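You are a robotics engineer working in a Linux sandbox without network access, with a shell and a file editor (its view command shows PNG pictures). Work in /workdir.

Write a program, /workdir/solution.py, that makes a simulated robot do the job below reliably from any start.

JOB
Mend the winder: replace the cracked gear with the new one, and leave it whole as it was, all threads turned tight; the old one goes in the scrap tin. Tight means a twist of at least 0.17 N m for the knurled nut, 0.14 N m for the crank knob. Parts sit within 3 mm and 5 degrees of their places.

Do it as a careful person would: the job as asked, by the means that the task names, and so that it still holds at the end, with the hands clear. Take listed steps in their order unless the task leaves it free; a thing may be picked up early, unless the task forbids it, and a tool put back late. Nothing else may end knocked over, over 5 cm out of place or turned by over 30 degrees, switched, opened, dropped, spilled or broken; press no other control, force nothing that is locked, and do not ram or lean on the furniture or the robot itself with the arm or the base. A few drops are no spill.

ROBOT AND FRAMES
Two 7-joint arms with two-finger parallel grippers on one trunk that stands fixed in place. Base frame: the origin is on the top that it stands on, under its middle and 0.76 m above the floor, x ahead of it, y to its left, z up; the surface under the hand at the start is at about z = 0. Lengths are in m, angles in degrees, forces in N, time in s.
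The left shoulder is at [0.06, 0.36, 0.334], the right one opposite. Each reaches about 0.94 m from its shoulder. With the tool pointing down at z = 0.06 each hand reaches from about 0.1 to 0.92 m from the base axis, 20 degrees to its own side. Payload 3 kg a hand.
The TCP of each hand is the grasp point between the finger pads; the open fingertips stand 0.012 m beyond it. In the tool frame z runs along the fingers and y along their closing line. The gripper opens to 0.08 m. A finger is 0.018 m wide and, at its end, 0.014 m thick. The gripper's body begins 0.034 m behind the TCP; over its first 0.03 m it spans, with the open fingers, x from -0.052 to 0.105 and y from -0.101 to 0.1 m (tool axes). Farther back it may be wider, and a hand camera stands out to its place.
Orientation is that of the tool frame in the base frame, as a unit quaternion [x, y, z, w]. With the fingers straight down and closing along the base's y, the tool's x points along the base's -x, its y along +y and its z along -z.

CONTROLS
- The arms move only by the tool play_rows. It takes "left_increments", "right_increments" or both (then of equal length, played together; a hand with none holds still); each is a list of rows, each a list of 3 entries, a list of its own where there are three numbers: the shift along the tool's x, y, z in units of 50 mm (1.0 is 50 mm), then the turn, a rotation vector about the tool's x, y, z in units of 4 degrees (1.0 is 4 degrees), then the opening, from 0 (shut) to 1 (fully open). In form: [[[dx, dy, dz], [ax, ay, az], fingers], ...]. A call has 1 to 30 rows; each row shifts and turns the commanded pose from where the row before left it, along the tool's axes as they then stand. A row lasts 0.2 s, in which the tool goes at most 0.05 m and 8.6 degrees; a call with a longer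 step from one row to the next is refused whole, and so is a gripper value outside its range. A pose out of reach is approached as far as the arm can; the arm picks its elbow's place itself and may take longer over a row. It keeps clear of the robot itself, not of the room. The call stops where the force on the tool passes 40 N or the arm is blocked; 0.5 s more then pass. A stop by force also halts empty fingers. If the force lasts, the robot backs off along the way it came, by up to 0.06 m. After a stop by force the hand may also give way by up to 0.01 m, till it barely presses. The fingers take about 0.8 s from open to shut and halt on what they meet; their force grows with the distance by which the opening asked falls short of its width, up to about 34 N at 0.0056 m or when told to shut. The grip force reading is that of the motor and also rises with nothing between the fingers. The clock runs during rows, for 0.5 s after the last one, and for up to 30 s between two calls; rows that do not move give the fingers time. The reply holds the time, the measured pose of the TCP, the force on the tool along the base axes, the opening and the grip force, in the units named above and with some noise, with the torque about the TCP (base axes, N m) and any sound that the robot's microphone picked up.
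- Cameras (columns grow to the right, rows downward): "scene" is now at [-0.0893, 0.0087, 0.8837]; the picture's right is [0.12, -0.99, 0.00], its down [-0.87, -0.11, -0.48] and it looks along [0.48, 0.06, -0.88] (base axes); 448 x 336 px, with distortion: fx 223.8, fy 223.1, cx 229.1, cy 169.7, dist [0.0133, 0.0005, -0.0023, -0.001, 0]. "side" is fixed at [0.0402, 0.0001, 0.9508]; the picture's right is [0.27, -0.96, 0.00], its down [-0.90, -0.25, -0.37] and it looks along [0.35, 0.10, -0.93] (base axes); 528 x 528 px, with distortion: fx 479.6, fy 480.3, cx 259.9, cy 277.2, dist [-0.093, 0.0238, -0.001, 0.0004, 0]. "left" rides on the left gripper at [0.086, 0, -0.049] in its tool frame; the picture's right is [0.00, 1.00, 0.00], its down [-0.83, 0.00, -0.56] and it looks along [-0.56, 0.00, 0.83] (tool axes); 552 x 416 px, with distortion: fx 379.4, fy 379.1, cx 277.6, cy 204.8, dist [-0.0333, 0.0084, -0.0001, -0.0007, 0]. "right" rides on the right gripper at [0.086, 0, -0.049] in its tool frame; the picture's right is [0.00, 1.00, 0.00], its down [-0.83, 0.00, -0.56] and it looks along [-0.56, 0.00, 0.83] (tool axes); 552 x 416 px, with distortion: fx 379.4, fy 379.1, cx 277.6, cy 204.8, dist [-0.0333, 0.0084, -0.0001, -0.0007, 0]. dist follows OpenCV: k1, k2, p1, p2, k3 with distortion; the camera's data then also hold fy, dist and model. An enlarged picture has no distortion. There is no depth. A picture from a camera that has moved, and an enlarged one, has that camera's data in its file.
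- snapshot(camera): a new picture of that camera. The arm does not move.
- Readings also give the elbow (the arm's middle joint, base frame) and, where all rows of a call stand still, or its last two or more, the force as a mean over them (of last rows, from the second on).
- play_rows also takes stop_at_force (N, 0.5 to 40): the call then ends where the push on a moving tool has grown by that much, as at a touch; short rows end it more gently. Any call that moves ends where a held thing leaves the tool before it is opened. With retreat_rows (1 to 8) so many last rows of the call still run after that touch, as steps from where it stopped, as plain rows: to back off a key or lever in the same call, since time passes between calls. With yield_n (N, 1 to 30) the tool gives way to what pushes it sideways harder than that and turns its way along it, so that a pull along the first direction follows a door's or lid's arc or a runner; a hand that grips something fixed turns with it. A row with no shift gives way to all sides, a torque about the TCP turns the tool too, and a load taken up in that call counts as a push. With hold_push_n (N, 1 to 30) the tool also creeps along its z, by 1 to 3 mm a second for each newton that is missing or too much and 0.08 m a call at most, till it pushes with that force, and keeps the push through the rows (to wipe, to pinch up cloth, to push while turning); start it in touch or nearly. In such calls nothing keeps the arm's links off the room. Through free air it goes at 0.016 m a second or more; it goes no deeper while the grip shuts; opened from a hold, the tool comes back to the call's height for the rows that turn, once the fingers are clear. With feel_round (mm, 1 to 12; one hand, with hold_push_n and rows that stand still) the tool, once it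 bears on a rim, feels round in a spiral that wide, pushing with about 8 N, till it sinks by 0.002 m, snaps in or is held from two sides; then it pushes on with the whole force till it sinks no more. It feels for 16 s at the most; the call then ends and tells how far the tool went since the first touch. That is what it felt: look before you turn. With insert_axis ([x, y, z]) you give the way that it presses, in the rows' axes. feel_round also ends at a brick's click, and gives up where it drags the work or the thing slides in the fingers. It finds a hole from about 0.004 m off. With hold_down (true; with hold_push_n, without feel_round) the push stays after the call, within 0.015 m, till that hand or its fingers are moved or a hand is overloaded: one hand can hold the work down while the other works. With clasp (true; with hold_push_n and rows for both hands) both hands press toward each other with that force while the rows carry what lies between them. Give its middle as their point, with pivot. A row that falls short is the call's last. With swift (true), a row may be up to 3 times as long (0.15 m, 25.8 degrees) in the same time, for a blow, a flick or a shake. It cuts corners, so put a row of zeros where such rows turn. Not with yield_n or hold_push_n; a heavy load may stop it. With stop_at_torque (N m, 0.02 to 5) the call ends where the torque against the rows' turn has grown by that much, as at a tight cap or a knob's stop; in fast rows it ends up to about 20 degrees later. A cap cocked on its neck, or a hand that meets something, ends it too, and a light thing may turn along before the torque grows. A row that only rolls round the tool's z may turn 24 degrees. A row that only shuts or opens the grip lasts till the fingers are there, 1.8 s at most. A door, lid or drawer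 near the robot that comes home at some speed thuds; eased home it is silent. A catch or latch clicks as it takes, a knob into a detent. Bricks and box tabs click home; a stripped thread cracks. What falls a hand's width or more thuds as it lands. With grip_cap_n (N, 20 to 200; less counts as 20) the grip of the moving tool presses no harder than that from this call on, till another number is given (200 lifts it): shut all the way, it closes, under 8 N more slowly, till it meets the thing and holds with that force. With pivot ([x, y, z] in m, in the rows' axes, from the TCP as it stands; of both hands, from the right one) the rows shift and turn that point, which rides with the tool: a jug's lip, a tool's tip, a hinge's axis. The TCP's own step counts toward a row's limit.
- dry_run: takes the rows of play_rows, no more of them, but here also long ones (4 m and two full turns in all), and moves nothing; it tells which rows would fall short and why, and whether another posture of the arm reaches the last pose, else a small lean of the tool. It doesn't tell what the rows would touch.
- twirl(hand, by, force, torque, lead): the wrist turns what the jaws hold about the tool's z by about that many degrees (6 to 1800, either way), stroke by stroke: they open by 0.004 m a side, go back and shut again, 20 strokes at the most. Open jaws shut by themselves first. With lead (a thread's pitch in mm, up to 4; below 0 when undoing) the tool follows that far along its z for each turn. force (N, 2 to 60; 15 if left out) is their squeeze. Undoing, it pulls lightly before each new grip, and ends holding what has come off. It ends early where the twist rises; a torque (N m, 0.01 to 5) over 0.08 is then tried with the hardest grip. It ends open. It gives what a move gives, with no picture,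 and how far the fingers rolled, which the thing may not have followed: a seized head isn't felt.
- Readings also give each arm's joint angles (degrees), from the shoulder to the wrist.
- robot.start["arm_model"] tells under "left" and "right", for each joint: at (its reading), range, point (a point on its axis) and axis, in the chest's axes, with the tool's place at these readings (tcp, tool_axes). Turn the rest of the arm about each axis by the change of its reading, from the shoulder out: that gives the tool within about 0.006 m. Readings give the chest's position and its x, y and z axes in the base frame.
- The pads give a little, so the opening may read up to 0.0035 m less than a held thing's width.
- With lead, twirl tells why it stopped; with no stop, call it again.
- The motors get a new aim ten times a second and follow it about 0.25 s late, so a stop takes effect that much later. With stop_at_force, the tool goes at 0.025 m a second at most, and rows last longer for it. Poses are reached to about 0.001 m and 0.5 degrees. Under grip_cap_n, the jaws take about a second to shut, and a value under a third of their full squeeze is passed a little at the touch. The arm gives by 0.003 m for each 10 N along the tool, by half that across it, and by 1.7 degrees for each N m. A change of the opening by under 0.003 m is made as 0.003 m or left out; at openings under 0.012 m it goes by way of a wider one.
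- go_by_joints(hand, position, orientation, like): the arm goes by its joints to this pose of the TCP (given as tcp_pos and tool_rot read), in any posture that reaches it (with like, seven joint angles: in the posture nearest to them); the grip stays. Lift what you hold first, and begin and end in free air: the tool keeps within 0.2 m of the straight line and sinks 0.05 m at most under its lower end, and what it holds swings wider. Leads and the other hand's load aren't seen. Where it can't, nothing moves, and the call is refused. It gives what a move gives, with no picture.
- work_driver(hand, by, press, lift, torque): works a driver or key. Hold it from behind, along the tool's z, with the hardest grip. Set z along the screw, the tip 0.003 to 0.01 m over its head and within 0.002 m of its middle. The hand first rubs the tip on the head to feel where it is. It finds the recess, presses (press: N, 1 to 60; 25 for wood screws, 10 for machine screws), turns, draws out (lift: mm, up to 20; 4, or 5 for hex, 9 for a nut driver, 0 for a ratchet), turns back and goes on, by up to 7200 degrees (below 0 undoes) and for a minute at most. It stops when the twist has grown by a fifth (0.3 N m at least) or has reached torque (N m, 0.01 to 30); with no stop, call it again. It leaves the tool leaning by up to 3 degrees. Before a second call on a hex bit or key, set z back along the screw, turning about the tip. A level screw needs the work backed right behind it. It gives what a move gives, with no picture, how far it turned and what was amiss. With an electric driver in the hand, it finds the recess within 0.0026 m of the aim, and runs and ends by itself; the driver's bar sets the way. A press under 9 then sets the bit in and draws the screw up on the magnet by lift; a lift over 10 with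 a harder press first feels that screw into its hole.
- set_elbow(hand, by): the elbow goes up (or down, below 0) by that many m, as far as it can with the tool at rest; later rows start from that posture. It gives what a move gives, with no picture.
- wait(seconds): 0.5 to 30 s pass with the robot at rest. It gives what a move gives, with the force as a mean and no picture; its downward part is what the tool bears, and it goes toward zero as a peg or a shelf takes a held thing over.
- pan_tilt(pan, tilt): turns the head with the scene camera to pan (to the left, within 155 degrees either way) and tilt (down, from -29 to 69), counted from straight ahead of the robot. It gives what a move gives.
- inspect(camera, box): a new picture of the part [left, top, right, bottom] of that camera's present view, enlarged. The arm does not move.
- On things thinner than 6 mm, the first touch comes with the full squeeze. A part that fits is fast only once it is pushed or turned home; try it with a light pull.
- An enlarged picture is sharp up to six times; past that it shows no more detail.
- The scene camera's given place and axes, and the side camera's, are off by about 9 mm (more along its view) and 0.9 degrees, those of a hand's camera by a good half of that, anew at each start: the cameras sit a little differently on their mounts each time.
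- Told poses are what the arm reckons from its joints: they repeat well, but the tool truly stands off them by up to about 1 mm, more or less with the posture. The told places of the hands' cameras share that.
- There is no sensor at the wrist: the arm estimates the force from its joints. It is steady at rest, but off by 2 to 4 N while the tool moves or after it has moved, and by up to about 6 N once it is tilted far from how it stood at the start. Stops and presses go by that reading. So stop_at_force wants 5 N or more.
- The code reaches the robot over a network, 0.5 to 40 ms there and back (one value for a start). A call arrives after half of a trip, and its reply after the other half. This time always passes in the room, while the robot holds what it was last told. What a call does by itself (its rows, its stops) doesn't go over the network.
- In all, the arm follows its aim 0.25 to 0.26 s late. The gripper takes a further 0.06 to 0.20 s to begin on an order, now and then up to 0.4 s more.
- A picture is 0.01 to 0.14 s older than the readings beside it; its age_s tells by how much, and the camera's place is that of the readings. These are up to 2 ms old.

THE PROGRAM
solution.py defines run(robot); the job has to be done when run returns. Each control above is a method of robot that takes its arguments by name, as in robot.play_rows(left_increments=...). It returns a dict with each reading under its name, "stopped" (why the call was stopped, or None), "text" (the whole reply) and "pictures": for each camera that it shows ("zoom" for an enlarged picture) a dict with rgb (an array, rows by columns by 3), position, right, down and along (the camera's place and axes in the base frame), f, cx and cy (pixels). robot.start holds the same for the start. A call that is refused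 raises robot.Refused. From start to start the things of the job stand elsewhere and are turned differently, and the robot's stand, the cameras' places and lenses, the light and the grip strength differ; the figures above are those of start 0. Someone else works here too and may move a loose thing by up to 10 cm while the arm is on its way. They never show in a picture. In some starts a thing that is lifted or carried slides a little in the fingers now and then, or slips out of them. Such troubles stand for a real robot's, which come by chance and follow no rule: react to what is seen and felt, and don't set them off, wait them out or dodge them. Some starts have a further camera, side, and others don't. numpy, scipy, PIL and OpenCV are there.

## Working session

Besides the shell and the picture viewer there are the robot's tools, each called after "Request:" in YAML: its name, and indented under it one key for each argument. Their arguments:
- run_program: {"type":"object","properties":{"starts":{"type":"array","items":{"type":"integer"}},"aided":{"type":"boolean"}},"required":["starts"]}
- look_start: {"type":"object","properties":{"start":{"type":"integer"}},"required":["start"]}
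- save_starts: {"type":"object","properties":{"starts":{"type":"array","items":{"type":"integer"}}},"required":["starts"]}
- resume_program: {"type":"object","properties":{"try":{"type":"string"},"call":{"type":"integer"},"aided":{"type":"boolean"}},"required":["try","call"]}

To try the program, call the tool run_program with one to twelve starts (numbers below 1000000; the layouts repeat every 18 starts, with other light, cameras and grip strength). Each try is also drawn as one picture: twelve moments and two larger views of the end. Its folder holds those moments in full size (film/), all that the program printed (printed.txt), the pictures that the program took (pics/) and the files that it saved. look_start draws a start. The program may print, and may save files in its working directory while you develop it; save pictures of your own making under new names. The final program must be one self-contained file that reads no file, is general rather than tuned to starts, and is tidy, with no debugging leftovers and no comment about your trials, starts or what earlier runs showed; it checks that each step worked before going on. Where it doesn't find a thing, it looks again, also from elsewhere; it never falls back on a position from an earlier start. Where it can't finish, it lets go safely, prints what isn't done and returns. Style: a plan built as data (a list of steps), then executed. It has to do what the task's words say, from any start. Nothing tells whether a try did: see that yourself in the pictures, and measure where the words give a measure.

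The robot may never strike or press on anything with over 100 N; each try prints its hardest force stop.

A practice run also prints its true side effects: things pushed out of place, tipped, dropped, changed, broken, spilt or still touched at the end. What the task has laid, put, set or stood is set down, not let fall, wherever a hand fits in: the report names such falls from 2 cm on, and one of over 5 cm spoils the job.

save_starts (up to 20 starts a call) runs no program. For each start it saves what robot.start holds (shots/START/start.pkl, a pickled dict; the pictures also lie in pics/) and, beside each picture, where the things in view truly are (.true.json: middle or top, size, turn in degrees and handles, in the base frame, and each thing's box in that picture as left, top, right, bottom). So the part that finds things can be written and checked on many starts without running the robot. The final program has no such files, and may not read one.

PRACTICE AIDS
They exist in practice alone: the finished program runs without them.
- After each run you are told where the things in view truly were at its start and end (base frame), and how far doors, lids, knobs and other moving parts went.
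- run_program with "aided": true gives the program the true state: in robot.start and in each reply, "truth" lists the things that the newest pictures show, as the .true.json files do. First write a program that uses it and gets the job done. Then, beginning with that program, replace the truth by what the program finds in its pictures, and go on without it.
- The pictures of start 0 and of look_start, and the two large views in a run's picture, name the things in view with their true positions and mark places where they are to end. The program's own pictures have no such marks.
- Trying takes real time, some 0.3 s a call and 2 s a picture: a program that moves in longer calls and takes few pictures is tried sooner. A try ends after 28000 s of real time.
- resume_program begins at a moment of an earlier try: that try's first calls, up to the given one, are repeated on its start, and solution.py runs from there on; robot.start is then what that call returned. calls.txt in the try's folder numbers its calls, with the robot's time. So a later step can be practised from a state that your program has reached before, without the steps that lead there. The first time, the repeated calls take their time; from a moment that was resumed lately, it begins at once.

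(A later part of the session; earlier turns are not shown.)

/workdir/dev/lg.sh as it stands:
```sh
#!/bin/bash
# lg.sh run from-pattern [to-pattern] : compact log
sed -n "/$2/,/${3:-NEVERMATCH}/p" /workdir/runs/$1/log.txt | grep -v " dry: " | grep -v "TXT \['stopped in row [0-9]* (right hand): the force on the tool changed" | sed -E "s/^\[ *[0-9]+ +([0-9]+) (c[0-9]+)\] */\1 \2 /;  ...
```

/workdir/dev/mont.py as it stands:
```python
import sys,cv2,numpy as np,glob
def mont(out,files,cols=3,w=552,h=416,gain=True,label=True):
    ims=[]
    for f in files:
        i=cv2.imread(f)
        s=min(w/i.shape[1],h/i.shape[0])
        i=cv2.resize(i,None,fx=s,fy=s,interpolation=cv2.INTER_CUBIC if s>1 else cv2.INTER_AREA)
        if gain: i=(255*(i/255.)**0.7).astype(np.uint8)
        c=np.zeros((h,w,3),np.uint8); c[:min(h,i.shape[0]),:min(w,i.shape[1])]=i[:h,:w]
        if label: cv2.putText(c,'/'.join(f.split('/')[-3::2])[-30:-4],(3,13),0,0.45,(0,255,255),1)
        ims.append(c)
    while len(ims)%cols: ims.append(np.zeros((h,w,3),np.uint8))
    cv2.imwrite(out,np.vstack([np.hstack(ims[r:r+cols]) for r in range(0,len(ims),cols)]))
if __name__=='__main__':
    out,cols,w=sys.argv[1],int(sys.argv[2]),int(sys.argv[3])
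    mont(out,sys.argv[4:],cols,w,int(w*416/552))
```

```bash
cd /workdir && cat dev/hooks.py dev/x2.py dev/drop.py dev/cs.sh dev/off.py; cat dev/r12.py; grep -h "FLIPPED\|WOUND\|UNTWIST\|REFUSED" runs/037_start66/printed.txt | cut -c1-250
```

```text
# ================================================================ dev hooks
import time as _time, pickle as _pickle, os as _os, sys as _sys
np.set_printoptions(suppress=True, linewidth=200, precision=2)
_T0=_time.time(); _S={'n':0,'t':0,'truth':{},'calls':0}
_print=print; _LOG=open('log.txt','a')
def _log(*a): _print('[%4.0f %4.0f c%d]'%(_time.time()-_T0,_S['t'],_S['calls']),*a,flush=True,file=_LOG)
def print(*a): _print(*a); _log('PRINT',*a)
def _show(T): return '%s y%.1f l%.1f'%(np.round(T[:3,3]*1000,1),yaw_of(T),lean_of(T))
def _st(s): return str(np.round(s*[1e3,1e3,1e3,1,1],1))
class _Robot:
    def __init__(s,r): s.r=r; s.start=r.start; s.Refused=r.Refused
    def __getattr__(s,k):
        f=getattr(s.r,k)
        def g(**kw):
            try: rep=f(**kw)
            except s.Refused as e: _log('REFUSED',k,str(e)[:200]); raise
            _S['calls']+=1; _S['t']=rep.get('time',_S['t'])
            if rep.get('truth'): _S['truth']=rep['truth']
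            if k=='dry_run':
                if 'every row' not in rep['text']: _log('  dry:',rep['text'][:160].replace('\n',' '))
            elif k!='inspect':
                ks=[l[:110] for l in rep['text'].split('\n') if l and not l.startswith(('stops so far','left_','right_','chest','head','time','right joints','left joints'))]
                if ks: _log('  TXT',ks)
            return rep
        return g
_play=Arm.play
def _p(self,free=True,**o):
    want=self.stance.copy(); n=len(self.rows)
    try: return _play(self,free,**o)
    finally:
        m=stance_of(self.tool); _log('  play',n,o if o else '','at',_st(m),'e',_st(m-want),'F',self.reading('contact_force'),'Mz',self.reading('moment')[2],'op',self.reading('opening'),self.reading('grip_force'),'J',self.reading('joint angles').round())
Arm.play=_p
_refine=refine; _LAST=[]
def refine(views,shape,pose,freedom,*a):
    r=_refine(views,shape,pose,freedom,*a); _LAST.append((views[0],shape,pose,r)); del _LAST[:-12]; _S['views']=views; return r
def _save(tag,items,**more):
    _S['n']+=1; v=items[-1][0]; name='%03d_%s'%(_S['n'],tag.replace(' ','_'))
    im=(255*(v.rgb[:,:,::-1]/255)**0.7).astype(np.uint8).copy()
    for j,(v_,shape,_,r) in enumerate(items):
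        pts,_w=v_.edges(shape,r[0],500)
        for p in v.pixels(moved(r[0],pts)): cv2.circle(im,(int(p[0]*8),int(p[1]*8)),6,(0,255,0) if j==len(items)-1 else (255,0,255),-1,cv2.LINE_AA,3)
    cv2.putText(im,' '.join('%.2f'%i[3][1] for i in items),(3,400),0,0.7,(0,255,255),2); cv2.imwrite(name+'.jpg',im)
    _pickle.dump(dict(rgb=v.rgb.astype(np.uint8),focal=v.focal,centre=v.centre,lens=v.lens,tool=v.tool,pose=v.pose,fits=[(i[2],i[3]) for i in items],truth=_S['truth'],state=_state(_S['hand']),**more),open(name+'.pkl','wb'))
    return name
def _true(thing):
    key={'right nut':'knurled nut','left nut':'knurled nut','knob':'crank knob','plate':'bridge plate','cone':'winding cone','tin':'scrap tin'}.get(thing.name,thing.name)
    c=[t for t in _S['truth'] if t['name']==key]
    if not c or thing.pose is None: return ''
    t=min(c,key=lambda t:np.linalg.norm(np.array(t.get('centre',t.get('top')))[:2]-thing.pose[:2,3]))
    return 'TRUE %s y%s t%s %s'%(t.get('centre',t.get('top')),t.get('yaw'),t.get('tilt'),t.get('foot_top_z'))
_ex=Scout.examine
def _e(self,thing,*a,**k):
    del _LAST[:]; before=thing.pose; b0=self.bench.base.pose; t=_time.time(); st=_state(self); ok=_ex(self,thing,*a,**k)
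    name=_save(thing.name,list(_LAST)[-2:],before=st); d=inverse(before)@thing.pose
    _log(name,'OK' if ok else 'NOT SEEN','sup',[round(float(i[3][1]),2) for i in _LAST],_show(thing.pose),'d',_show(d),'base d',_show(inverse(b0)@self.bench.base.pose)[:-5],_true(thing),'%.1fs'%(_time.time()-t))
    return ok
Scout.examine=_e
_mo=Scout.make_out
def _m(self,thing):
    del _LAST[:]; t=_time.time(); st=_state(self); ok=_mo(self,thing); items=sorted(_LAST,key=lambda i:i[3][1])
    if not items: _log('NO VIEWS'); return ok
    n=_S['n']
    for j,v in enumerate(_S['views']):
        _S['n']=n; name=_save('out%d '%j+thing.name,[(v,*items[-1][1:])],before=st)
    _log(name,'OK' if ok else 'NOT SEEN',[(int(lean_of(i[3][0])),round(float(i[3][1]),2)) for i in items[::-1]],_show(items[-1][3][0]),'mid',middle_of(moved(items[-1][3][0],cloud(thing.shape)))*1e3,'M' if thing.mounted else 'U' if thing.upset else 'S',_true(thing),'%.1fs'%(_time.time()-t))
    return ok
Scout.make_out=_m
_ga=Hand.gauge
def _g(self,view,part,guess,*a,**k):
    del _LAST[:]; r=_ga(self,view,part,guess,*a,**k); name=_save('hand '+part.name,list(_LAST)[-1:],guess=guess); s,t=change_between(guess,r[0])
    _log(name,'sup %.2f'%r[1],'shift',s*1e3,'turn',t,_true(part)); return r
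Hand.gauge=_g
_hs=Hand.has_slid
def _h(self):
    r=_hs(self); _log('SLID' if r else 'firm',self.held.name); return r
Hand.has_slid=_h
_scan=scan
def scan(views,thing,area,*a):
    t=_time.time(); r=_scan(views,thing,area,*a); view=views[0]
    if area[1][0]>0.05 and r:
        top=best_of(r,4); name=_save('scan '+thing.name,[(view,thing.shape,f[0],f) for f in top[2::-1]])
        _log(name,[(_show(p),round(float(s),2)) for p,s in top],_true(thing),'%.1fs'%(_time.time()-t))
    return r
_sr=Hand.stance_round
def _s(self,part,*w):
    t=_time.time(); r=_sr(self,part,*w)
    if (part.upset or r is None) and _sys._getframe(1).f_code.co_name in('approach','stand_up','make_room'): _log('ROUND',part.name,*[o.name for o in w],None if r is None else _st(r),'' if r is None else 'w%.1f left %.0f'%(span_of(part,tool_at(r))[0]*1e3,righting(squared(inverse(tool_at(r))@part.pose))[1]),'%.1fs'%(_time.time()-t))
    return r
Hand.stance_round=_s
_wo=Hand.way_out
def _w(self,part):
    t=_time.time(); r=_wo(self,part); _log('WAY OUT',part.name,r*1e3,'%.1fs'%(_time.time()-t)); return r
Hand.way_out=_w
_aw=align_winder
def align_winder(hand):
    b=hand.bench.base.pose; _aw(hand); _log('ALIGN',_show(b),'->',_show(hand.bench.base.pose))
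_cal=calibrate
def calibrate(views,mount,shape,pose,reach):
    t=_time.time(); r=_cal(views,mount,shape,pose,reach); s,u=change_between(mount,r[0]); _log('calib',len(views),s*1e3,u,_show(r[1]),'sup %.2f'%r[2],'%.1fs'%(_time.time()-t))
    if len(views)>4:
        for v in views:
            f=_refine([v],shape,r[1],np.array([.02,.02,.0001,.02,.02,.5])); _log('   ',_save('cal',[(v,shape,r[1],(r[1],f[1]))]),_show(inverse(r[1])@f[0]),'%.2f'%f[1])
    return r
_ft=felt_twist
def felt_twist(*a):
    r=_ft(*a); _log('TWIST %.2f'%r); return r
def _state(hand):
    b=hand.bench
    return dict(things={n:{k:v for k,v in vars(t).items() if k in('pose','mounted','turn','upset','missing','tints','misses')} for n,t in b.things.items()},mat=b.mat,mat_half=b.mat_half,mount=hand.mount,held=hand.held.name if hand.held else None,in_hand=hand.in_hand,as_seen=hand.as_seen,width=hand.width,stance=hand.arm.stance,aim=hand.arm.aim,opening=hand.arm.opening,calls=_S['calls'])
_attempt=attempt
def attempt(hand,step):
    _S['hand']=hand; k=PLAN.index(step); _S['step']=k
    _pickle.dump(dict(_state(hand),camera=vars(hand.camera)),open('state_%02d.pkl'%k,'wb'))
    _log('=== STEP',k,describe(step)); return _attempt(hand,step)
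_ut=Scout.untwist
def _u(self):
    j=self.arm.reading('joint angles'); _ut(self); _log('UNTWIST',j.round(),'->',self.arm.reading('joint angles').round(),_st(self.arm.stance))
Scout.untwist=_u
_sd=stand_down
def stand_down(hand): _log('=== STAND DOWN'); _sd(hand)
_run=run
def run(robot):
    robot=_Robot(robot); _S['seed']=int(abs(robot.start['right_tcp_pos'][0]*1e4+robot.start['pictures'].get('scene',{'f':0})['f']*1e3))
    if RESUME:
        import glob; fn=min(glob.glob(RESUME),key=lambda f:np.linalg.norm(_pickle.load(open(f,'rb'))['aim'][:3,3]-robot.start['right_tcp_pos'])); _log('RESUME',fn)
        s=_pickle.load(open(fn,'rb')); k=int(fn[-6:-4]); _S['calls']=s['calls']
        cam=View.__new__(View); vars(cam).update(s['camera']); hand=Hand.__new__(Hand)
        hand.robot,hand.bench,hand.arm,hand.camera=robot,Bench(),Arm(robot,'right'),cam
        hand.mount,hand.held,hand.in_hand,hand.as_seen,hand.width=s['mount'],None,None,None,s['width']; hand.sag=0.0
        for n,d in s['things'].items(): vars(hand.bench.things[n]).update(d)
        hand.bench.mat,hand.bench.mat_half=s['mat'],s['mat_half']; hand.arm.opening=s['opening']
        for step in PLAN[k:STOP if STOP>0 else k-STOP]:
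            if not attempt(hand,step): break
        return
    del PLAN[STOP:]
    _run(robot)
DROP_P=1.0

# ---- dev only: let go of carried parts on purpose, to practise the recovery
_DROP=dict(p=DROP_P if 'DROP_P' in globals() else 0.22,done=set(),rng=None)
_play2=Arm.play
def _pd(self,free=True,**o):
    hand=_S.get('hand'); D=_DROP
    if D['rng'] is None: D['rng']=np.random.default_rng(_S['seed'])
    if hand and hand.held and self is hand.arm and not o and free and len(self.rows)>5 and _sys._getframe(1).f_code.co_name=='travel' and _S['step'] not in D['done']:
        D['done'].add(_S['step'])
        if D['rng'].random()<D['p']:
            rows=self.rows; k=int(D['rng'].integers(1,len(rows)-2)); w=float(min((hand.width+0.004)/0.08,1))
            rows=rows[:k]+[[r[0],r[1],w] for r in rows[k:k+3]]
            for i in range(0,len(rows),30): self.reply=self.robot.play_rows(right_increments=rows[i:i+30])
            _log('DROPPED',hand.held.name,'row',k,'of',len(self.rows),'at',_st(stance_of(self.tool)))
            self.rows=[]; self.rebase(); raise Trouble('dropped on purpose')
    return _play2(self,free,**o)
Arm.play=_pd

def flip_test(hand):
    arm=hand.arm; o=hand.bench.base.pose[:3,3]
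    def mv(*s):
        with suppress(OutOfReach): arm.move(np.array(s,float)).play()
    hand.travel(np.r_[0.377,-0.179,0.2,0,0],opening=0.04)
    mv(0.377,-0.179,0.13,0,-26); mv(0.381,-0.18,0.13,180,50); mv(0.381,-0.18,0.09,180,50); mv(0.383,-0.18,0.11,210,0); mv(0.35,-0.132,0.12,180,50); mv(0.35,-0.132,0.13,105,0)
    _log('FLIPPED?',arm.reading('joint angles'),hand.is_twisted()); hand.untwist()
    hand.travel(np.r_[0.414,-0.116,0.16,255,12],opening=0.04); mv(0.363,-0.092,0.13,84,-12); mv(0.346,-0.118,0.12,0,-28)
    _log('WOUND?',arm.reading('joint angles'),hand.is_twisted()); hand.untwist()
PLAN[6:]=[(put_on,'cone'),(flip_test,),(withdraw,)]

# ---- dev only: let go of carried parts on purpose, to practise the recovery
_DROP=dict(p=DROP_P if 'DROP_P' in globals() else 0.22,done=set(),rng=None)
_play2=Arm.play
def _pd(self,free=True,**o):
    hand=_S.get('hand'); D=_DROP
    if D['rng'] is None: D['rng']=np.random.default_rng(_S['seed'])
    if hand and hand.held and self is hand.arm and not o and free and len(self.rows)>5 and _sys._getframe(1).f_code.co_name=='travel' and _S['step'] not in D['done']:
        D['done'].add(_S['step'])
        if D['rng'].random()<D['p']:
            rows=self.rows; k=int(D['rng'].integers(1,len(rows)-2)); w=float(min((hand.width+0.004)/0.08,1))
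            rows=rows[:k]+[[r[0],r[1],w] for r in rows[k:k+3]]
            for i in range(0,len(rows),30): self.reply=self.robot.play_rows(right_increments=rows[i:i+30])
            _log('DROPPED',hand.held.name,'row',k,'of',len(self.rows),'at',_st(stance_of(self.tool)))
            self.rows=[]; self.rebase(); raise Trouble('dropped on purpose')
    return _play2(self,free,**o)
Arm.play=_pd
#!/bin/bash
# cs.sh run [from-line] [count]: story of a recovery
W=400 /workdir/dev/lg.sh $1 "DROPPED" | grep "_out[0-9]_\|PRINT\|WAY\|sf25\|cap200\|DROPPED\|UNTWIST\|REFUSED\| sf6 \|_hand_" | sed -E "s/^[0-9]+ //; s/ e \[[^]]*\] F \[([^]]*)\] Mz [-0-9.]+ op ([0-9.]+).*/ op \2/; s/ mid \[[^]]*\]//; s/(\[\([0-9]+, [0-9.]+\))[^]]*\]/\1]/; s/ shift \[[^]]*\] turn \[[^]]*\]//; s/ \[[-0-9.]+, [-0-9.]+\]$//; s/play [0-9]+ //; s/\.[0-9]([] ])/\1/g" | cut -c1-150 | tail -n +${2:-1} | head -${3:-30}
import sys,glob,pickle,time,os
exec(''.join(open(f).read() for f in sorted(glob.glob('/workdir/src/[1-7]*.py'))))
np.set_printoptions(suppress=True,linewidth=200,precision=2)
def show(T): return '%s y%.1f l%.1f'%(np.round(T[:3,3]*1000,1),yaw_of(T),lean_of(T))
def load(f,mount=None,opening=None):
    d=pickle.load(open(f,'rb')); v=View.__new__(View); v.rgb=d['rgb'].astype(np.float32)
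    v.focal,v.centre,v.lens,v.tool,v.others=d['focal'],d['centre'],d['lens'],d['tool'],[]
    v.pose=d['pose'] if mount is None else v.tool@mount
    s=d['state']; op=s['opening'] if opening is None else opening
    if op==0: op=s.get('width') or 0.025
    v.jaws=fingers(op+MM); v.name=f; return v,d
def bench_of(s):
    b=Bench()
    for n,x in s['things'].items(): vars(b.things[n]).update(x)
    b.mat,b.mat_half=s['mat'],s['mat_half']; return b
def hand_of(v,s):
    h=Hand.__new__(Hand); h.bench=bench_of(s); h.photograph=lambda *a,**k:v; h.held=None; return h
def draw(v,items,gamma=0.7,text=''):
    im=(255*(v.rgb[:,:,::-1]/255)**gamma).astype(np.uint8).copy()
    for j,(shape,pose) in enumerate(items):
        pts,ways=v.edges(shape,pose,500)
        for p in v.pixels(moved(pose,pts)): cv2.circle(im,(int(p[0]*8),int(p[1]*8)),6,[(0,255,0),(255,0,255),(0,255,255),(255,255,0)][j%4],-1,cv2.LINE_AA,3)
    cv2.putText(im,v.name[-34:-4],(3,16),0,0.55,(0,255,255),1); cv2.putText(im,text,(3,400),0,0.7,(0,255,255),2)
    return im
def sheet(ims,out,cols=3,w=552):
    ims=[cv2.resize(i,(w,int(w*416/552)),interpolation=cv2.INTER_AREA) for i in ims]
    while len(ims)%cols: ims.append(np.zeros_like(ims[0]))
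    cv2.imwrite(out,np.vstack([np.hstack(ims[r:r+cols]) for r in range(0,len(ims),cols)]))
def truth(d,name,near=None):
    key={'right nut':'knurled nut','left nut':'knurled nut','knob':'crank knob','plate':'bridge plate','cone':'winding cone','tin':'scrap tin'}.get(name,name)
    return [(t.get('centre',t.get('top')),t.get('yaw'),t.get('tilt')) for t in d['truth'] if t['name']==key]
def old_mount(run):
    """recalibrate an old run's mount"""
    fn='/tmp/mount_%s.npy'%run
    if os.path.exists(fn): return np.load(fn)
    fs=sorted(glob.glob('/workdir/runs/%s/*_cal.pkl'%run)); v,d=load(fs[0]); m=inverse(v.tool)@v.pose
    views=[load(f,m)[0] for f in fs]; b=bench_of(d['state']); marks=[b.things[n] for n in('plate','right nut','left nut')]
    for v in views: v.others=b.scene(*marks)
    m2,pose,sup=calibrate(views,m,b.assembly(b.base.pose,marks),b.base.pose,0.006); print(run,'recal',change_between(m,m2),show(pose),sup)
    np.save(fn,m2); return m2
exec(open('/workdir/dev/off.py').read())
# replay make_outs: r12.py glob [extra.py]
import re
if len(sys.argv)>2: exec(open(sys.argv[2]).read())
_p=polish; L=[]
def polish(*a): r=_p(*a); L.append(r); return r
def replay(f):
    fs=sorted(glob.glob(f.replace('_out0_','_out?_'))); vs=[load(x,opening=0.08) for x in fs]; d=vs[0][1]; views=[v for v,_ in vs]
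    name=re.sub(r'.*_out0_','',f)[:-4].replace('_',' '); s=d['before']; h=hand_of(None,s); it=list(views)
    def hov(*a):
        if not it: raise OutOfReach()
    h.hover_over=hov; h.photograph=lambda *a:it.pop(0); h.arm=type('A',(),dict(stance=s['stance']))
    p=h.bench.things[name]; del L[:]; t=time.time(); ok=h.make_out(p); pose,sup=max(L,key=lambda r:r[1]); mid=middle_of(moved(pose,cloud(p.shape)))
    tr=truth(d,name); tr=min(tr,key=lambda t:np.linalg.norm(np.array(t[0])-mid)) if tr else None
    err=np.linalg.norm(np.array(tr[0])-mid)*1e3 if tr else -1; was=np.linalg.norm(np.array(tr[0])-middle_of(moved(s['things'][name]['pose'],cloud(p.shape))))*1e3 if tr else -1
    print('%s %s sup %.2f (old %.2f) lean %.0f true %s err %.0f was %.0f %.0fs'%(f[14:-4].replace('_start','_').replace('_out0',''),'OK' if ok else 'NO',sup,d['fits'][-1][1][1],lean_of(pose),tr and tr[2],err,was,time.time()-t),flush=True)
    return views,p,pose,h
if __name__=='__main__':
    for f in (open(sys.argv[1]).read().split() if sys.argv[1].endswith('.txt') else sorted(glob.glob('/workdir/runs/'+sys.argv[1]+'_out0_*.pkl'))): replay(f)
```

```bash
cd /workdir && grep -h "FLIPPED\|WOUND\|UNTWIST\|REFUSED" runs/037_start66/log.txt | cut -c1-250; for r in 60 61; do echo "== $r"; dev/cs.sh 037_start$r 1 45; done
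```

```text
[2435 1401 c737] UNTWIST [ 87.  59. -54.  72.  47.  72.  48.] -> [ 43. -22.  -1. 137.   0.  65. -17.] [375.9 -70.1 359.8  59.8  -0.2]
[2808 1652 c862] UNTWIST [ 66.  40. -18.  85.  14.  58.  29.] -> [ 43. -22.  -1. 137.  -0.  65. -17.] [375.8 -69.7 359.2  60.   -0.2]
[3141 1880 c976] FLIPPED? [ 161.7   12.8 -118.   160.8   24.8   27.7  -84.4] True
[3146 1889 c979] UNTWIST [ 162.   13. -118.  161.   25.   28.  -84.] -> [ 43. -22.  -0. 136.  -0.  66. -17.] [375.3 -69.2 360.   60.1   0.1]
[3157 1903 c983] WOUND? [108.3  14.8 -39.9 154.8 102.2 -17.3 -34. ] True
[3165 1908 c1012] UNTWIST [108.  15. -40. 155. 102. -17. -34.] -> [ -11.  -15.   63.  138.  164.  -33. -114.] [ 346.7 -118.1  258.1    0.   -27.8]
[3169 1910 c1041] UNTWIST [ -11.  -15.   63.  138.  164.  -33. -114.] -> [ -11.  -15.   63.  138.  164.  -33. -114.] [ 346.7 -118.1  258.    -0.1  -27.8]
== 60
c52 DROPPED cone row 8 of 25 at [420 269 218 10 0.]
c52 PRINT take off cone: dropped on purpose
c62 016_out2_cone OK [(68, 0.57)] [503 258. 39] y175 l68 U TRUE [0.516, 0.258, 0.035] y-93 t111
c71 cap200 at [456 258 57 -0 -0] op 0.0
c71 PRINT take off cone: the fingers did not shut on the cone
c81 018_out2_cone OK [(68, 0.62)] [503 257 39] y-168 l68 U TRUE [0.516, 0.258, 0.035] y-93 t111
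c96 PRINT take off cone: the hand cannot get at the cone
c100 UNTWIST [62. 45. -9. 71. 17. 72. 49.] -> [48. -10. 3. 124. 1. 65. -9.] [375. 29 360 60. -0]
c109 022_out2_cone OK [(68, 0.63)] [503. 257 39] y-168 l68 U TRUE [0.516, 0.258, 0.035] y-93 t111
c122 cap200 at [440 257 64 0 0] op 0.0
c122 PRINT take off cone: the fingers did not shut on the cone
c132 025_out2_cone OK [(68, 0.61)] [503 257 39] y-168 l68 U TRUE [0.516, 0.258, 0.035] y-93 t111
c148 cap200 at [425 258 70 -0 11] op 0.0
c148 PRINT take off cone: the fingers did not shut on the cone
c158 028_out2_cone OK [(68, 0.62)] [503 258. 39.] y-168 l68 U TRUE [0.516, 0.258, 0.035] y-93 t111
c159 WAY OUT cone [20. 0. 0.]
c164 sf6 at [437 257 85 0 0] op 0.0012
c165 sf25 at [457 258 82 -0 0] op 0.0012
c175 029_out2_cone OK [(111, 0.78)] [472 257 51] y167 l111 U TRUE [0.516, 0.258, 0.035] y-93 t111
c184 cap200 at [518 257 33. 0. 12] op 0.0379
c185 031_hand_cone sup 0.55 TRUE [0.516, 0.258, 0.035] y-93 t111
c191 032_hand_cone sup 0.68 TRUE [0.519, 0.294, 0.086] y-67 t71
c192 sf6 at [522 295 56 19 -28.] op 0.0379
c202 033_out2_cone OK [(84, 0.81)] [485 282. 45] y58 l84 U TRUE [0.529, 0.298, 0.051] y-69 t84
c231 cap200 at [532 299 50 200 11] op 0.0378
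c232 035_hand_cone sup 0.98 TRUE [0.529, 0.298, 0.051] y-69 t84
c294 036_hand_cone sup 1.00 TRUE [0.524, 0.242, 0.089] y-64 t46
c295 sf6 at [527 243 60 199 50.] op 0.0378
c305 037_out2_cone OK [(41, 0.84)] [491 231 23] y26 l41 U TRUE [0.52, 0.242, 0.058] y-64 t42
c334 cap200 at [535 248 76 201 12] op 0.0355
c335 039_hand_cone sup 0.86 TRUE [0.521, 0.242, 0.058] y-64 t42
c397 040_hand_cone sup 0.98 TRUE [0.496, 0.232, 0.086] y-63 t4
c398 sf6 at [498 232 80 199 50] op 0.0355
c408 041_out2_cone OK [(0, 0.75)] [493 231 8] y24 l0 U TRUE [0.494, 0.232, 0.056] y-63 t0
c420 cap200 at [493 232 78 19 0] op 0.0353
c421 044_hand_cone sup 0.96 TRUE [0.494, 0.232, 0.056] y-63 t0
c424 DROPPED cone row 12 of 17 at [355 243 151 -4 -0]
c424 PRINT put on cone: dropped on purpose
c435 045_out2_cone NOT SEEN [(24, 0.18)] [334 251 87] y3 l24 U TRUE [0.516, 0.23, 0.034] y-95 t111
c447 047_out2_cone OK [(111, 0.76)] [473. 230 51] y-180 l111 U TRUE [0.516, 0.23, 0.034] y-95 t111
c456 cap200 at [519 230 32 -1 12] op 0.0379
c457 049_hand_cone sup 0.62 TRUE [0.516, 0.23, 0.034] y-95 t111
c463 050_hand_cone sup 0.66 TRUE [0.518, 0.294, 0.086] y-68 t71
c464 sf6 at [523. 295 55 19 -27] op 0.0379
c474 051_out2_cone OK [(110, 0.81)] [480 277 51.] y-150 l110 U TRUE [0.517, 0.3, 0.035] y-62 t110
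== 61
c55 DROPPED cone row 15 of 25 at [436 245 191 19 -0]
c55 PRINT take off cone: dropped on purpose
c66 016_out2_cone OK [(72, 0.59)] [412 188 42] y40 l72 U TRUE [0.408, 0.177, 0.038] y-5 t107
c109 cap200 at [447 260 68 244 -12] op 0.0
c109 PRINT take off cone: the fingers did not shut on the cone
c119 018_out2_cone OK [(72, 0.58)] [413. 188 42.] y40 l72 U TRUE [0.408, 0.177, 0.038] y-5 t107
c169 PRINT take off cone: the fingers met something on their way to the cone
c179 020_out2_cone OK [(72, 0.57)] [412 189. 42] y40 l72 U TRUE [0.408, 0.177, 0.038] y-5 t107
c229 cap200 at [448 261. 66 64 11] op 0.0
c229 PRINT take off cone: the fingers did not shut on the cone
c239 022_out2_cone OK [(72, 0.57)] [413. 188 42] y40 l72 U TRUE [0.408, 0.177, 0.038] y-5 t107
c240 WAY OUT cone [10. 17.32 0.]
c244 sf6 at [443 249 82 30. -0] op 0.0023
c245 sf25 at [451 267. 80 30. -0] op 0.0023
c255 023_out2_cone OK [(72, 0.61)] [413. 189. 42] y40 l72 U TRUE [0.408, 0.177, 0.038] y-5 t107
c298 cap200 at [447 260 67. 244 -11] op 0.0
c298 PRINT take off cone: the fingers did not shut on the cone
c308 025_out2_cone NOT SEEN [(72, 0.55)] [413 188 42] y40 l72 U TRUE [0.408, 0.177, 0.038] y-5 t107
c320 027_out2_cone OK [(107, 0.75)] [426 217 51] y62 l107 U TRUE [0.408, 0.177, 0.038] y-5 t107
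c328 cap200 at [406 174 37 64 -11] op 0.038
c329 029_hand_cone sup 0.95 TRUE [0.408, 0.177, 0.038] y-5 t107
c392 030_hand_cone sup 1.00 TRUE [0.467, 0.184, 0.09] y69 t45
c393 sf6 at [468 184 60 199 50] op 0.038
c403 031_out2_cone OK [(42, 0.8)] [435. 171 24] y20 l42 U TRUE [0.466, 0.18, 0.058] y69 t42
c411 cap200 at [482. 183 76 15. 12] op 0.0352
c412 033_hand_cone sup 0.87 TRUE [0.466, 0.18, 0.058] y69 t42
c418 034_hand_cone sup 0.76 TRUE [0.437, 0.173, 0.086] y65 t2
c419 sf6 at [438 174 81. 20. -28] op 0.0352
c429 035_out2_cone OK [(0, 0.6)] [434 173 8] y24 l0 U TRUE [0.435, 0.174, 0.056] y66 t0
c442 cap200 at [435 173 79 19 0.] op 0.0352
c443 038_hand_cone sup 0.87 TRUE [0.435, 0.174, 0.056] y65 t0
c446 DROPPED cone row 11 of 17 at [318 191 153. -2 0]
c446 PRINT put on cone: dropped on purpose
c457 039_out2_cone NOT SEEN [(129, 0.34)] [266 184 156] y180 l129 U TRUE [0.473, 0.19, 0.034] y107 t113
c469 041_out2_cone OK [(113, 0.75)] [430 185 52] y-172 l113 U TRUE [0.473, 0.19, 0.034] y107 t113
c470 WAY OUT cone [-40. 0. 0.]
c475 sf6 at [495 193 52 -0 -0.] op 0.003
c476 sf25 at [458 194 57 -0 -0] op 0.003
c477 PRINT put on cone: the arm fell short
c481 UNTWIST [62. 33. -9. 96. 6. 52. 51.] -> [48. -22. 4. 136. 2. 66. -10.] [324 -20 359 60 -0.]
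c490 042_out2_cone NOT SEEN [(94, 0.43)] [527 196 49] y-22 l94 U TRUE [0.434, 0.191, 0.037] y104 t107
c502 044_out2_cone OK [(107, 0.74)] [389 186. 51] y-172 l107 U TRUE [0.434, 0.191, 0.037] y104 t107
c511 cap200 at [457 193 29 5 12.] op 0.0354
c512 046_hand_cone sup 0.94 TRUE [0.434, 0.191, 0.037] y105 t107
c518 047_hand_cone sup 0.89 TRUE [0.468, 0.259, 0.088] y99 t67
```

```bash
cd /workdir && ls runs/03[67]*/*_out0_cone.pkl | wc -l; grep -n "def overturned" -A8 src/10_geometry.py; grep -n "^class Solid" -A75 src/10_geometry.py; python3 dev/mont.py /tmp/a.png 3 500 runs/037_start61/016_out?_cone.jpg runs/037_start61/027_out?_cone.jpg
```

```text
240
225:def overturned(shape, pose):
226-    """The pose of a shape turned upside down about its widest level."""
227-    points = cloud(shape)
228-    widest = np.hypot(*points[:, :2].T) > radius_of(shape) - 0.1 * MM
229-    return turned(pose, (0, 180, 0), UP * points[widest, 2].mean())
230-
231-
232-def is_round(shape):
233-    return not any(isinstance(solid, Toothed) or solid.half.any() or solid.at.any() for solid in shape)
92:class Solid:
93-    """An upright body: an oblong core, or just an axis, padded by a radius that changes with height.
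94-
95-    levels are (height, radius) from the bottom up. rims are the levels that show as edges, flanks
96-    tells whether the silhouette does, and a hole has edges but no substance.
97-    """
98-
99-    def __init__(self, *levels, core=(0, 0), at=(0, 0), rims=(), flanks=True, hole=False):
100-        self.heights, self.radii = np.array(levels, float).T * MM
101-        self.half, self.at = np.array(core) * MM / 2, np.array(at) * MM
102-        self.rims, self.flanks, self.hole = [k % len(levels) for k in rims], flanks, hole
103-        self.rings = [self.ring(height, radius, 0.8 * MM) for height, radius in zip(self.heights, self.radii)]
104-
105-    def outline(self, radius):
106-        return np.sign(AROUND) * self.half + AROUND * radius
107-
108-    def beyond(self, flat):
109-        """How far level points lie outside the core."""
110-        over = np.abs(flat) - self.half
111-        return np.linalg.norm(np.maximum(over, 0), axis=1) + np.minimum(over.max(1), 0)
112-
113-    def ring(self, height, radius, spacing):
114-        """Evenly spaced points round the body at one level, and the ring's direction at each."""
115-        outline = self.outline(radius)
116-        sides = np.roll(outline, -1, 0) - outline
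117-        lengths = np.linalg.norm(sides, axis=1)
118-        ends = np.cumsum(lengths)
119-        count = int(np.clip(ends[-1] / spacing, 16, 300))
120-        marks = (np.arange(count) + 0.5) / count * ends[-1]
121-        side = np.searchsorted(ends, marks)
122-        ways = sides[side] / lengths[side, None]
123-        points = outline[side] + ways * (marks - ends[side] + lengths[side])[:, None] + self.at
124-        return np.c_[points, np.full(count, height)], np.c_[ways, np.zeros(count)]
125-
126-    def holds(self, points, margin=0.0):
127-        """Which points lie in the body, grown by margin."""
128-        flat, height = points[:, :2] - self.at, points[:, 2]
129-        inside = (height > self.heights[0] - margin) & (height < self.heights[-1] + margin) & (not self.hole)
130-        inside[inside] = self.beyond(flat[inside]) < np.interp(height[inside], self.heights, self.radii) + margin
131-        return inside
132-
133-    def edges(self, eye):
134-        """Points and directions of the rims, and of the silhouette as seen from eye."""
135-        found = [self.rings[k] for k in self.rims]
136-        if not self.flanks:
137-            return found
138-        rises, flares = np.r_[0, np.diff(self.heights), 0], np.r_[1, np.diff(self.radii), -1]
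139-
140-        def facing(band, points, outward):
141-            sight = eye - points
142-            return (sight[:, :2] * outward).sum(1) * rises[band] > sight[:, 2] * flares[band]
143-
144-        for k, (points, ways) in enumerate(self.rings):
145-            outward = ways[:, 1::-1] * [1, -1]
146-            turns = (facing(k, points, outward) != facing(k + 1, points, outward)) & (k not in self.rims)
147-            found.append((points[turns], ways[turns]))
148-        outlines = [np.c_[self.outline(radius) + self.at, np.full(len(AROUND), height)]
149-                    for height, radius in zip(self.heights, self.radii)]
150-        for band, (low, high) in enumerate(zip(outlines, outlines[1:]), 1):
151-            front = facing(band, low, AROUND)
152-            for k in np.flatnonzero(front != np.roll(front, 1)):
153-                rise = high[k] - low[k]
154-                count = int(np.clip(np.linalg.norm(rise) / (0.8 * MM), 1, 50))
155-                found.append((low[k] + rise * ((np.arange(count) + 0.5) / count)[:, None],
156-                              np.tile(rise / np.linalg.norm(rise), (count, 1))))
157-        return found
158-
159-
160-class Toothed(Solid):
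161-    """A gear's disc, with a tooth at the given angle."""
162-
163-    def __init__(self, count, angle):
164-        radii = (1.75 * count + np.array([-3.9, 0.2, 3.2])) * MM
165-        spans = np.degrees(np.array([6.1, 4.4, 1.9]) * MM / radii) / 2
166-        self.angles = (angle + np.arange(count)[:, None] * 360 / count + np.r_[-spans, spans[::-1]]).ravel()
167-        self.reaches = np.tile(np.r_[radii, radii[::-1]], count)
```

View /tmp/a.png

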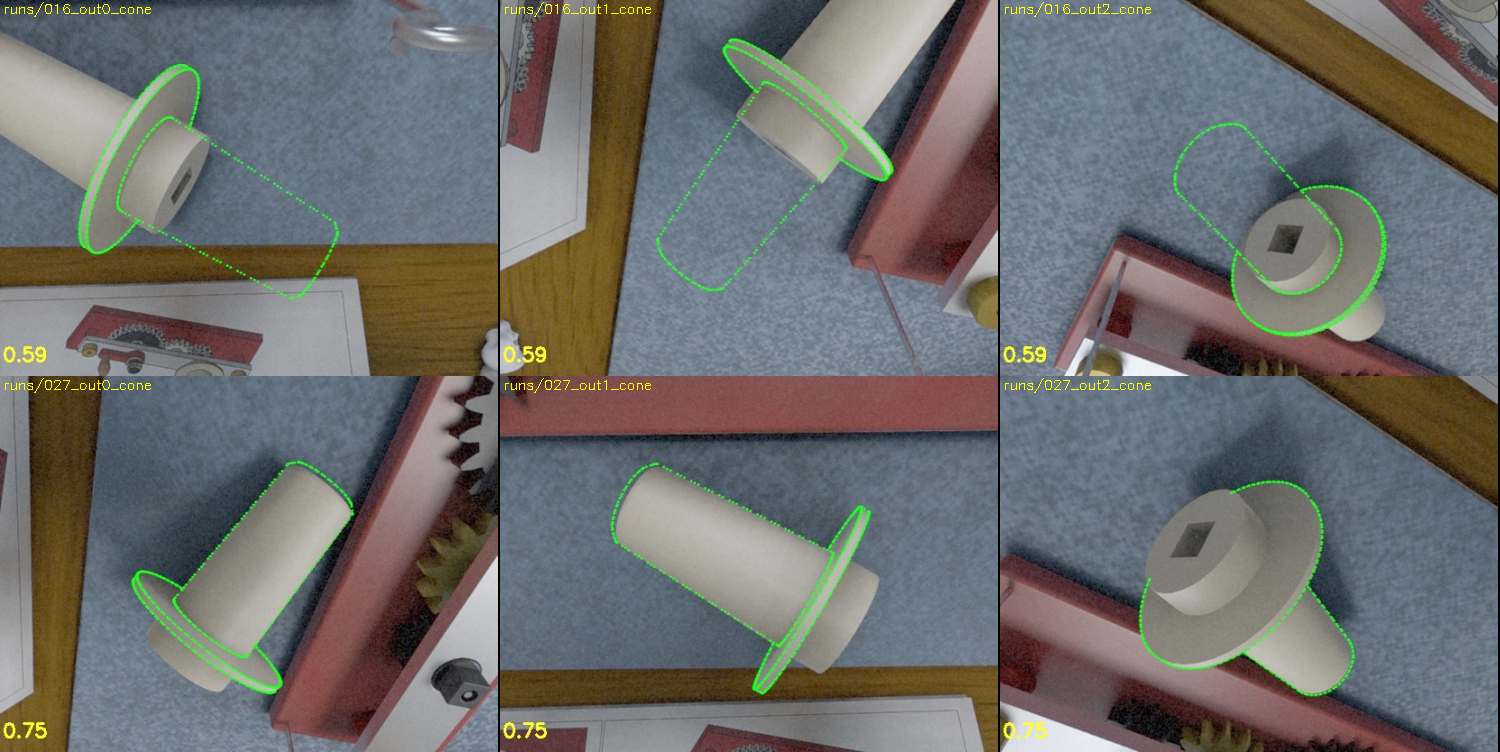

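```bash
cd /workdir && for r in 64 69 71; do echo "== $r"; dev/cs.sh 037_start$r 1 32; done
```

```text
== 64
c52 DROPPED cone row 2 of 25 at [356 242 205 0 0]
c52 PRINT take off cone: dropped on purpose
c62 016_out2_cone NOT SEEN [(25, 0.15)] [334 249. 93] y36 l25 U TRUE [0.353, 0.455, 0.038] y21 t107
c74 018_out2_cone NOT SEEN [(98, 0.36)] [580 97 53] y14 l98 U TRUE [0.353, 0.455, 0.038] y21 t107
c83 019_out2_cone NOT SEEN [(99, 0.38)] [584 263 36] y2 l99 U TRUE [0.353, 0.455, 0.038] y21 t107
c95 021_out2_cone NOT SEEN [(99, 0.4)] [578 -19 57] y1 l99 U TRUE [0.353, 0.455, 0.038] y21 t107
c104 022_out2_cone NOT SEEN [(99, 0.41)] [578 -16 57] y1 l99 U TRUE [0.353, 0.455, 0.038] y21 t107
c123 024_out2_cone NOT SEEN [(2, 0.15)] [510 -196 -14] y0 l2 U TRUE [0.353, 0.455, 0.038] y21 t107
c132 025_out2_cone NOT SEEN [(124, 0.35)] [531 -51 91] y-4 l124 U TRUE [0.353, 0.455, 0.038] y21 t107
c144 027_out2_cone NOT SEEN [(96, 0.37)] [585 220 41] y3 l96 U TRUE [0.353, 0.455, 0.038] y21 t107
c252 028_out0_cone OK [(84, 0.73)] [588 274 3] y-177 l84 U TRUE [0.353, 0.455, 0.038] y21 t107
c264 PRINT take off cone: the cone is not to be seen where it should be
c274 030_out2_cone NOT SEEN [(92, 0.39)] [588 262 25] y37 l92 U TRUE [0.353, 0.455, 0.038] y21 t107
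c286 032_out2_cone NOT SEEN [(126, 0.37)] [563 99 55] y3 l126 U TRUE [0.353, 0.455, 0.038] y21 t107
c295 033_out2_cone NOT SEEN [(98, 0.37)] [584 261 36] y2 l98 U TRUE [0.353, 0.455, 0.038] y21 t107
c314 035_out2_cone NOT SEEN [(126, 0.33)] [563 17 55] y3 l126 U TRUE [0.353, 0.455, 0.038] y21 t107
c323 036_out2_cone NOT SEEN [(99, 0.39)] [578 -16 56] y1 l99 U TRUE [0.353, 0.455, 0.038] y21 t107
c335 038_out2_cone NOT SEEN [(106, 0.15)] [551 -235 32] y-85 l106 U TRUE [0.353, 0.455, 0.038] y21 t107
c344 039_out2_cone NOT SEEN [(106, 0.29)] [450 -144 51] y-77 l106 U TRUE [0.353, 0.455, 0.038] y21 t107
c356 041_out2_cone NOT SEEN [(94, 0.36)] [587. 225 30] y23 l95 U TRUE [0.353, 0.455, 0.038] y21 t107
c464 042_out0_cone OK [(84, 0.74)] [589 282. 7] y-178 l84 U TRUE [0.353, 0.455, 0.038] y21 t107
c490 PRINT take off cone: the cone is not to be seen where it should be
c500 044_out2_cone NOT SEEN [(92, 0.38)] [587 258 35] y38 l92 U TRUE [0.353, 0.455, 0.038] y21 t107
c512 046_out2_cone NOT SEEN [(99, 0.36)] [580 113 49] y3 l99 U TRUE [0.353, 0.455, 0.038] y21 t107
c521 047_out2_cone NOT SEEN [(99, 0.38)] [584 263 37.] y2 l99 U TRUE [0.353, 0.455, 0.038] y21 t107
c540 049_out2_cone NOT SEEN [(99, 0.41)] [578 -16 57] y1 l99 U TRUE [0.353, 0.455, 0.038] y21 t107
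c549 050_out2_cone NOT SEEN [(99, 0.4)] [579 2 53] y1 l99 U TRUE [0.353, 0.455, 0.038] y21 t107
c561 052_out2_cone NOT SEEN [(32, 0.14)] [537 -197 12] y179 l32 U TRUE [0.353, 0.455, 0.038] y21 t107
c570 053_out2_cone NOT SEEN [(99, 0.39)] [582 -33 33] y3 l99 U TRUE [0.353, 0.455, 0.038] y21 t107
c582 055_out2_cone NOT SEEN [(96, 0.39)] [584 225 48] y3 l96 U TRUE [0.353, 0.455, 0.038] y21 t107
c690 056_out0_cone OK [(84, 0.73)] [588 279 2] y-177 l84 U TRUE [0.353, 0.455, 0.038] y21 t107
c702 PRINT take off cone: the cone is not to be seen where it should be
== 69
c52 DROPPED cone row 8 of 25 at [420. 169 217 9 -0]
c52 PRINT take off cone: dropped on purpose
c62 016_out2_cone OK [(68, 0.56)] [504 156 39] y-175 l68 U TRUE [0.516, 0.157, 0.034] y-92 t111
c71 cap200 at [457 156. 58. 0 0] op 0.0
c71 PRINT take off cone: the fingers did not shut on the cone
c81 018_out2_cone OK [(68, 0.64)] [504 156 39] y179 l68 U TRUE [0.516, 0.157, 0.034] y-92 t111
c90 cap200 at [441. 155 65 0 -0] op 0.0
c90 PRINT take off cone: the fingers did not shut on the cone
c100 020_out2_cone OK [(68, 0.64)] [504 156 39] y-180 l68 U TRUE [0.516, 0.157, 0.034] y-92 t111
c109 cap200 at [426 155 70 0 12] op 0.0
c109 PRINT take off cone: the fingers did not shut on the cone
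c119 022_out2_cone OK [(68, 0.64)] [504. 156 39] y-180 l68 U TRUE [0.516, 0.157, 0.034] y-92 t111
c120 WAY OUT cone [20. 0. 0.]
c125 sf6 at [438 155 85 0. 0] op 0.0012
c126 sf25 at [458 155 82 0. 0] op 0.0012
c136 023_out2_cone OK [(111, 0.89)] [473 156 51] y172 l111 U TRUE [0.516, 0.157, 0.034] y-92 t111
c145 cap200 at [519 157 33 1 11] op 0.0378
c146 025_hand_cone sup 0.82 TRUE [0.516, 0.157, 0.034] y-92 t111
c152 026_hand_cone sup 0.79 TRUE [0.526, 0.202, 0.086] y-67 t72
c153 sf6 at [530 203 56 20 -27] op 0.0378
c163 027_out2_cone OK [(113, 0.79)] [488 187 51] y-158 l113 U TRUE [0.529, 0.203, 0.033] y-73 t113
c164 WAY OUT cone [-40. 0. 0.]
c169 sf6 at [550 210 53. 15 -0] op 0.0018
c170 sf25 at [513 212. 58. 14 -0] op 0.0018
c171 PRINT take off cone: the arm fell short
c175 UNTWIST [64. 42. -16. 81. 12. 59. 30.] -> [43. -22. -1. 137. -0. 66. -17.] [374 -69 360 59 -0]
c184 028_out2_cone NOT SEEN [(17, 0.21)] [503 229 -4] y-1 l17 U TRUE [0.489, 0.202, 0.037] y-75 t107
c196 030_out2_cone OK [(107, 0.87)] [447. 187 51] y-158 l107 U TRUE [0.489, 0.202, 0.037] y-75 t107
c204 cap200 at [511 208 30 17 11] op 0.0357
c205 032_hand_cone sup 0.94 TRUE [0.489, 0.201, 0.037] y-75 t107
c211 033_hand_cone sup 0.94 TRUE [0.525, 0.21, 0.087] y-67 t68
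c212 sf6 at [547 217 66 19 -28.] op 0.0357
== 71
c58 DROPPED cone row 8 of 25 at [421 118 216 9 0]
c58 PRINT take off cone: dropped on purpose
c68 016_out2_cone NOT SEEN [(66, 0.51)] [509 109 38] y-158 l66 U TRUE [0.522, 0.111, 0.034] y-91 t113
c80 018_out2_cone OK [(113, 0.67)] [479 108 51] y179 l113 U TRUE [0.522, 0.111, 0.034] y-91 t113
c95 PRINT take off cone: the hand cannot get at the cone
c99 UNTWIST [30. 36. 16. 92. -2. 62. 42.] -> [38. -28. -1. 142. -0. 66. -22.] [375 -120 360 59 -0]
c108 022_out2_cone OK [(112, 0.67)] [479 108 51] y179 l113 U TRUE [0.522, 0.111, 0.034] y-91 t113
c123 PRINT take off cone: the hand cannot get at the cone
c127 UNTWIST [53. 36. -12. 91. 16. 64. 32.] -> [38. -28. -1. 142. -1. 67. -22.] [375 -120 360 59 0]
c136 026_out2_cone OK [(113, 0.74)] [479 108. 51] y179 l113 U TRUE [0.522, 0.111, 0.034] y-91 t113
c151 PRINT take off cone: the hand cannot get at the cone
c155 UNTWIST [54. 36. -12. 92. 17. 64. 31.] -> [39. -28. -2. 142. -1. 66. -22.] [375 -120. 359 60 -0]
c164 030_out2_cone OK [(113, 0.7)] [480 108 51] y179 l113 U TRUE [0.522, 0.111, 0.034] y-91 t113
c179 PRINT take off cone: the hand cannot get at the cone
c183 UNTWIST [54. 36. -13. 91. 17. 64. 31.] -> [39. -28. -1. 142. -0. 67. -22.] [375 -120. 360 60 -0]
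c192 034_out2_cone OK [(113, 0.71)] [480. 108. 51] y179 l113 U TRUE [0.522, 0.111, 0.034] y-91 t113
c207 PRINT take off cone: the hand cannot get at the cone
c211 UNTWIST [53. 36. -12. 91. 16. 64. 31.] -> [39. -28. -2. 142. -1. 67. -22.] [376 -120 360. 59 -0.]
c220 038_out2_cone OK [(113, 0.68)] [479 108 51] y179 l113 U TRUE [0.522, 0.111, 0.034] y-91 t113
c229 cap200 at [539 111 25 2 -0] op 0.0367
c230 040_hand_cone sup 0.80 TRUE [0.522, 0.111, 0.033] y-91 t113
c236 041_hand_cone sup 0.82 TRUE [0.505, 0.136, 0.08] y-69 t85
c237 sf6 at [522 142 51 19 -28] op 0.0367
c247 042_out2_cone OK [(107, 0.62)] [460 121 50] y-158 l107 U TRUE [0.501, 0.137, 0.037] y-73 t107
c255 cap200 at [523 143 28 19 0] op 0.0359
c256 044_hand_cone sup 0.70 TRUE [0.501, 0.136, 0.037] y-73 t107
c262 045_hand_cone sup 0.73 TRUE [0.512, 0.152, 0.084] y-69 t79
c263 sf6 at [535 160 54 19 -28.] op 0.0359
c273 046_out2_cone OK [(113, 0.61)] [484 145 51] y-165 l113 U TRUE [0.525, 0.157, 0.034] y-79 t113
c279 PRINT take off cone: the hand cannot get at the cone
c283 UNTWIST [60. 44. -18. 78. 20. 71. 22.] -> [39. -28. -1. 142. -0. 66. -22.] [375 -120 359 60. -0]
c292 048_out2_cone OK [(113, 0.69)] [484 146. 51] y-165 l113 U TRUE [0.525, 0.157, 0.034] y-79 t113
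```

```bash
cd /workdir && for d in runs/0[1-3]*; do f=$d/log.txt; [ -f $f ] || continue; n=$(grep -c "STEP" $f); [ $n -ge 20 ] || grep -q "STAND DOWN" $f || continue; s=$(awk '/DROPPED/{exit} /PRINT .*(slipped|slid)/{sub(/.*PRINT /,""); print; exit}' $f); echo "$(basename $d) $(grep -c DROPPED $f) $s"; done | awk 'NF>2' ; ls -d runs/* | cut -d_ -f1 | uniq -c | awk '$1>3' | tr '\n' ' '
```

```text
021_start15 0 put on knob: the knob has slid in the fingers
036_start70 0 take off cone: the cone has slipped
      4 runs/017       6 runs/019      12 runs/021       4 runs/022      12 runs/023      12 runs/031      12 runs/032      12 runs/036       6 runs/037 
```

```bash
cd /workdir && python3 dev/mont.py /tmp/a.png 3 500 runs/037_start64/028_out0_cone.jpg runs/037_start64/018_out2_cone.jpg runs/037_start64/017_scan*.jpg runs/037_start64/020_scan*.jpg runs/037_start64/023_scan*.jpg runs/037_start64/026_scan*.jpg; grep "_scan_" runs/037_start64/log.txt | head -5 | cut -c1-260
```

```text
[  74   48 c32] 010_scan_tin [('[445.5 -93.    8.3] y0.0 l0.0', 0.49), ('[ 347.5 -128.     8.3] y0.0 l0.0', 0.28), ('[ 445.5 -128.     8.3] y0.0 l0.0', 0.27), ('[347.5 -93.    8.3] y0.0 l0.0', 0.26)]  4.4s
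[  85   56 c38] 012_scan_new_gear [('[294.1 -68.8   8.3] y0.0 l0.0', 0.42), ('[303.4 -71.9   8.3] y17.1 l0.0', 0.27), ('[281.8 -87.2   8.3] y17.1 l0.0', 0.26), ('[321.8 -81.1   8.3] y17.1 l0.0', 0.24)]  2.6s
[ 261  115 c65] 017_scan_cone [('[598.5 233.3  44. ] y-3.7 l107.0', 0.26), ('[562.9 119.   52. ] y3.7 l107.0', 0.22), ('[562.9 277.7  52. ] y-3.7 l107.0', 0.19), ('[562.9  96.8  52. ] y3.7 l107.0', 0.17)] TRUE [0.353, 0.455, 0.038] y21.0 t107 [-0.03, 0.106] 57
[ 437  206 c86] 020_scan_cone [('[558.5 -18.8  52. ] y3.7 l107.0', 0.24), ('[558.5   2.2  52. ] y-3.7 l107.0', 0.23), ('[558.5 101.2  52. ] y3.7 l107.0', 0.2), ('[491.8 -95.6  55. ] y-3.7 l107.0', 0.17)] TRUE [0.353, 0.455, 0.038] y21.0 t107 [-0.03, 0.106] 57.
[ 615  296 c114] 023_scan_cone [('[ 553.8 -235.    44. ] y-84.5 l107.0', 0.29), ('[558.5 -60.   52. ] y-3.7 l107.0', 0.24), ('[ 491.8 -116.6   55. ] y3.7 l107.0', 0.24), ('[491.8 -85.4  55. ] y3.7 l107.0', 0.23)] TRUE [0.353, 0.455, 0.038] y21.0 t107 [-0.03, 0
```

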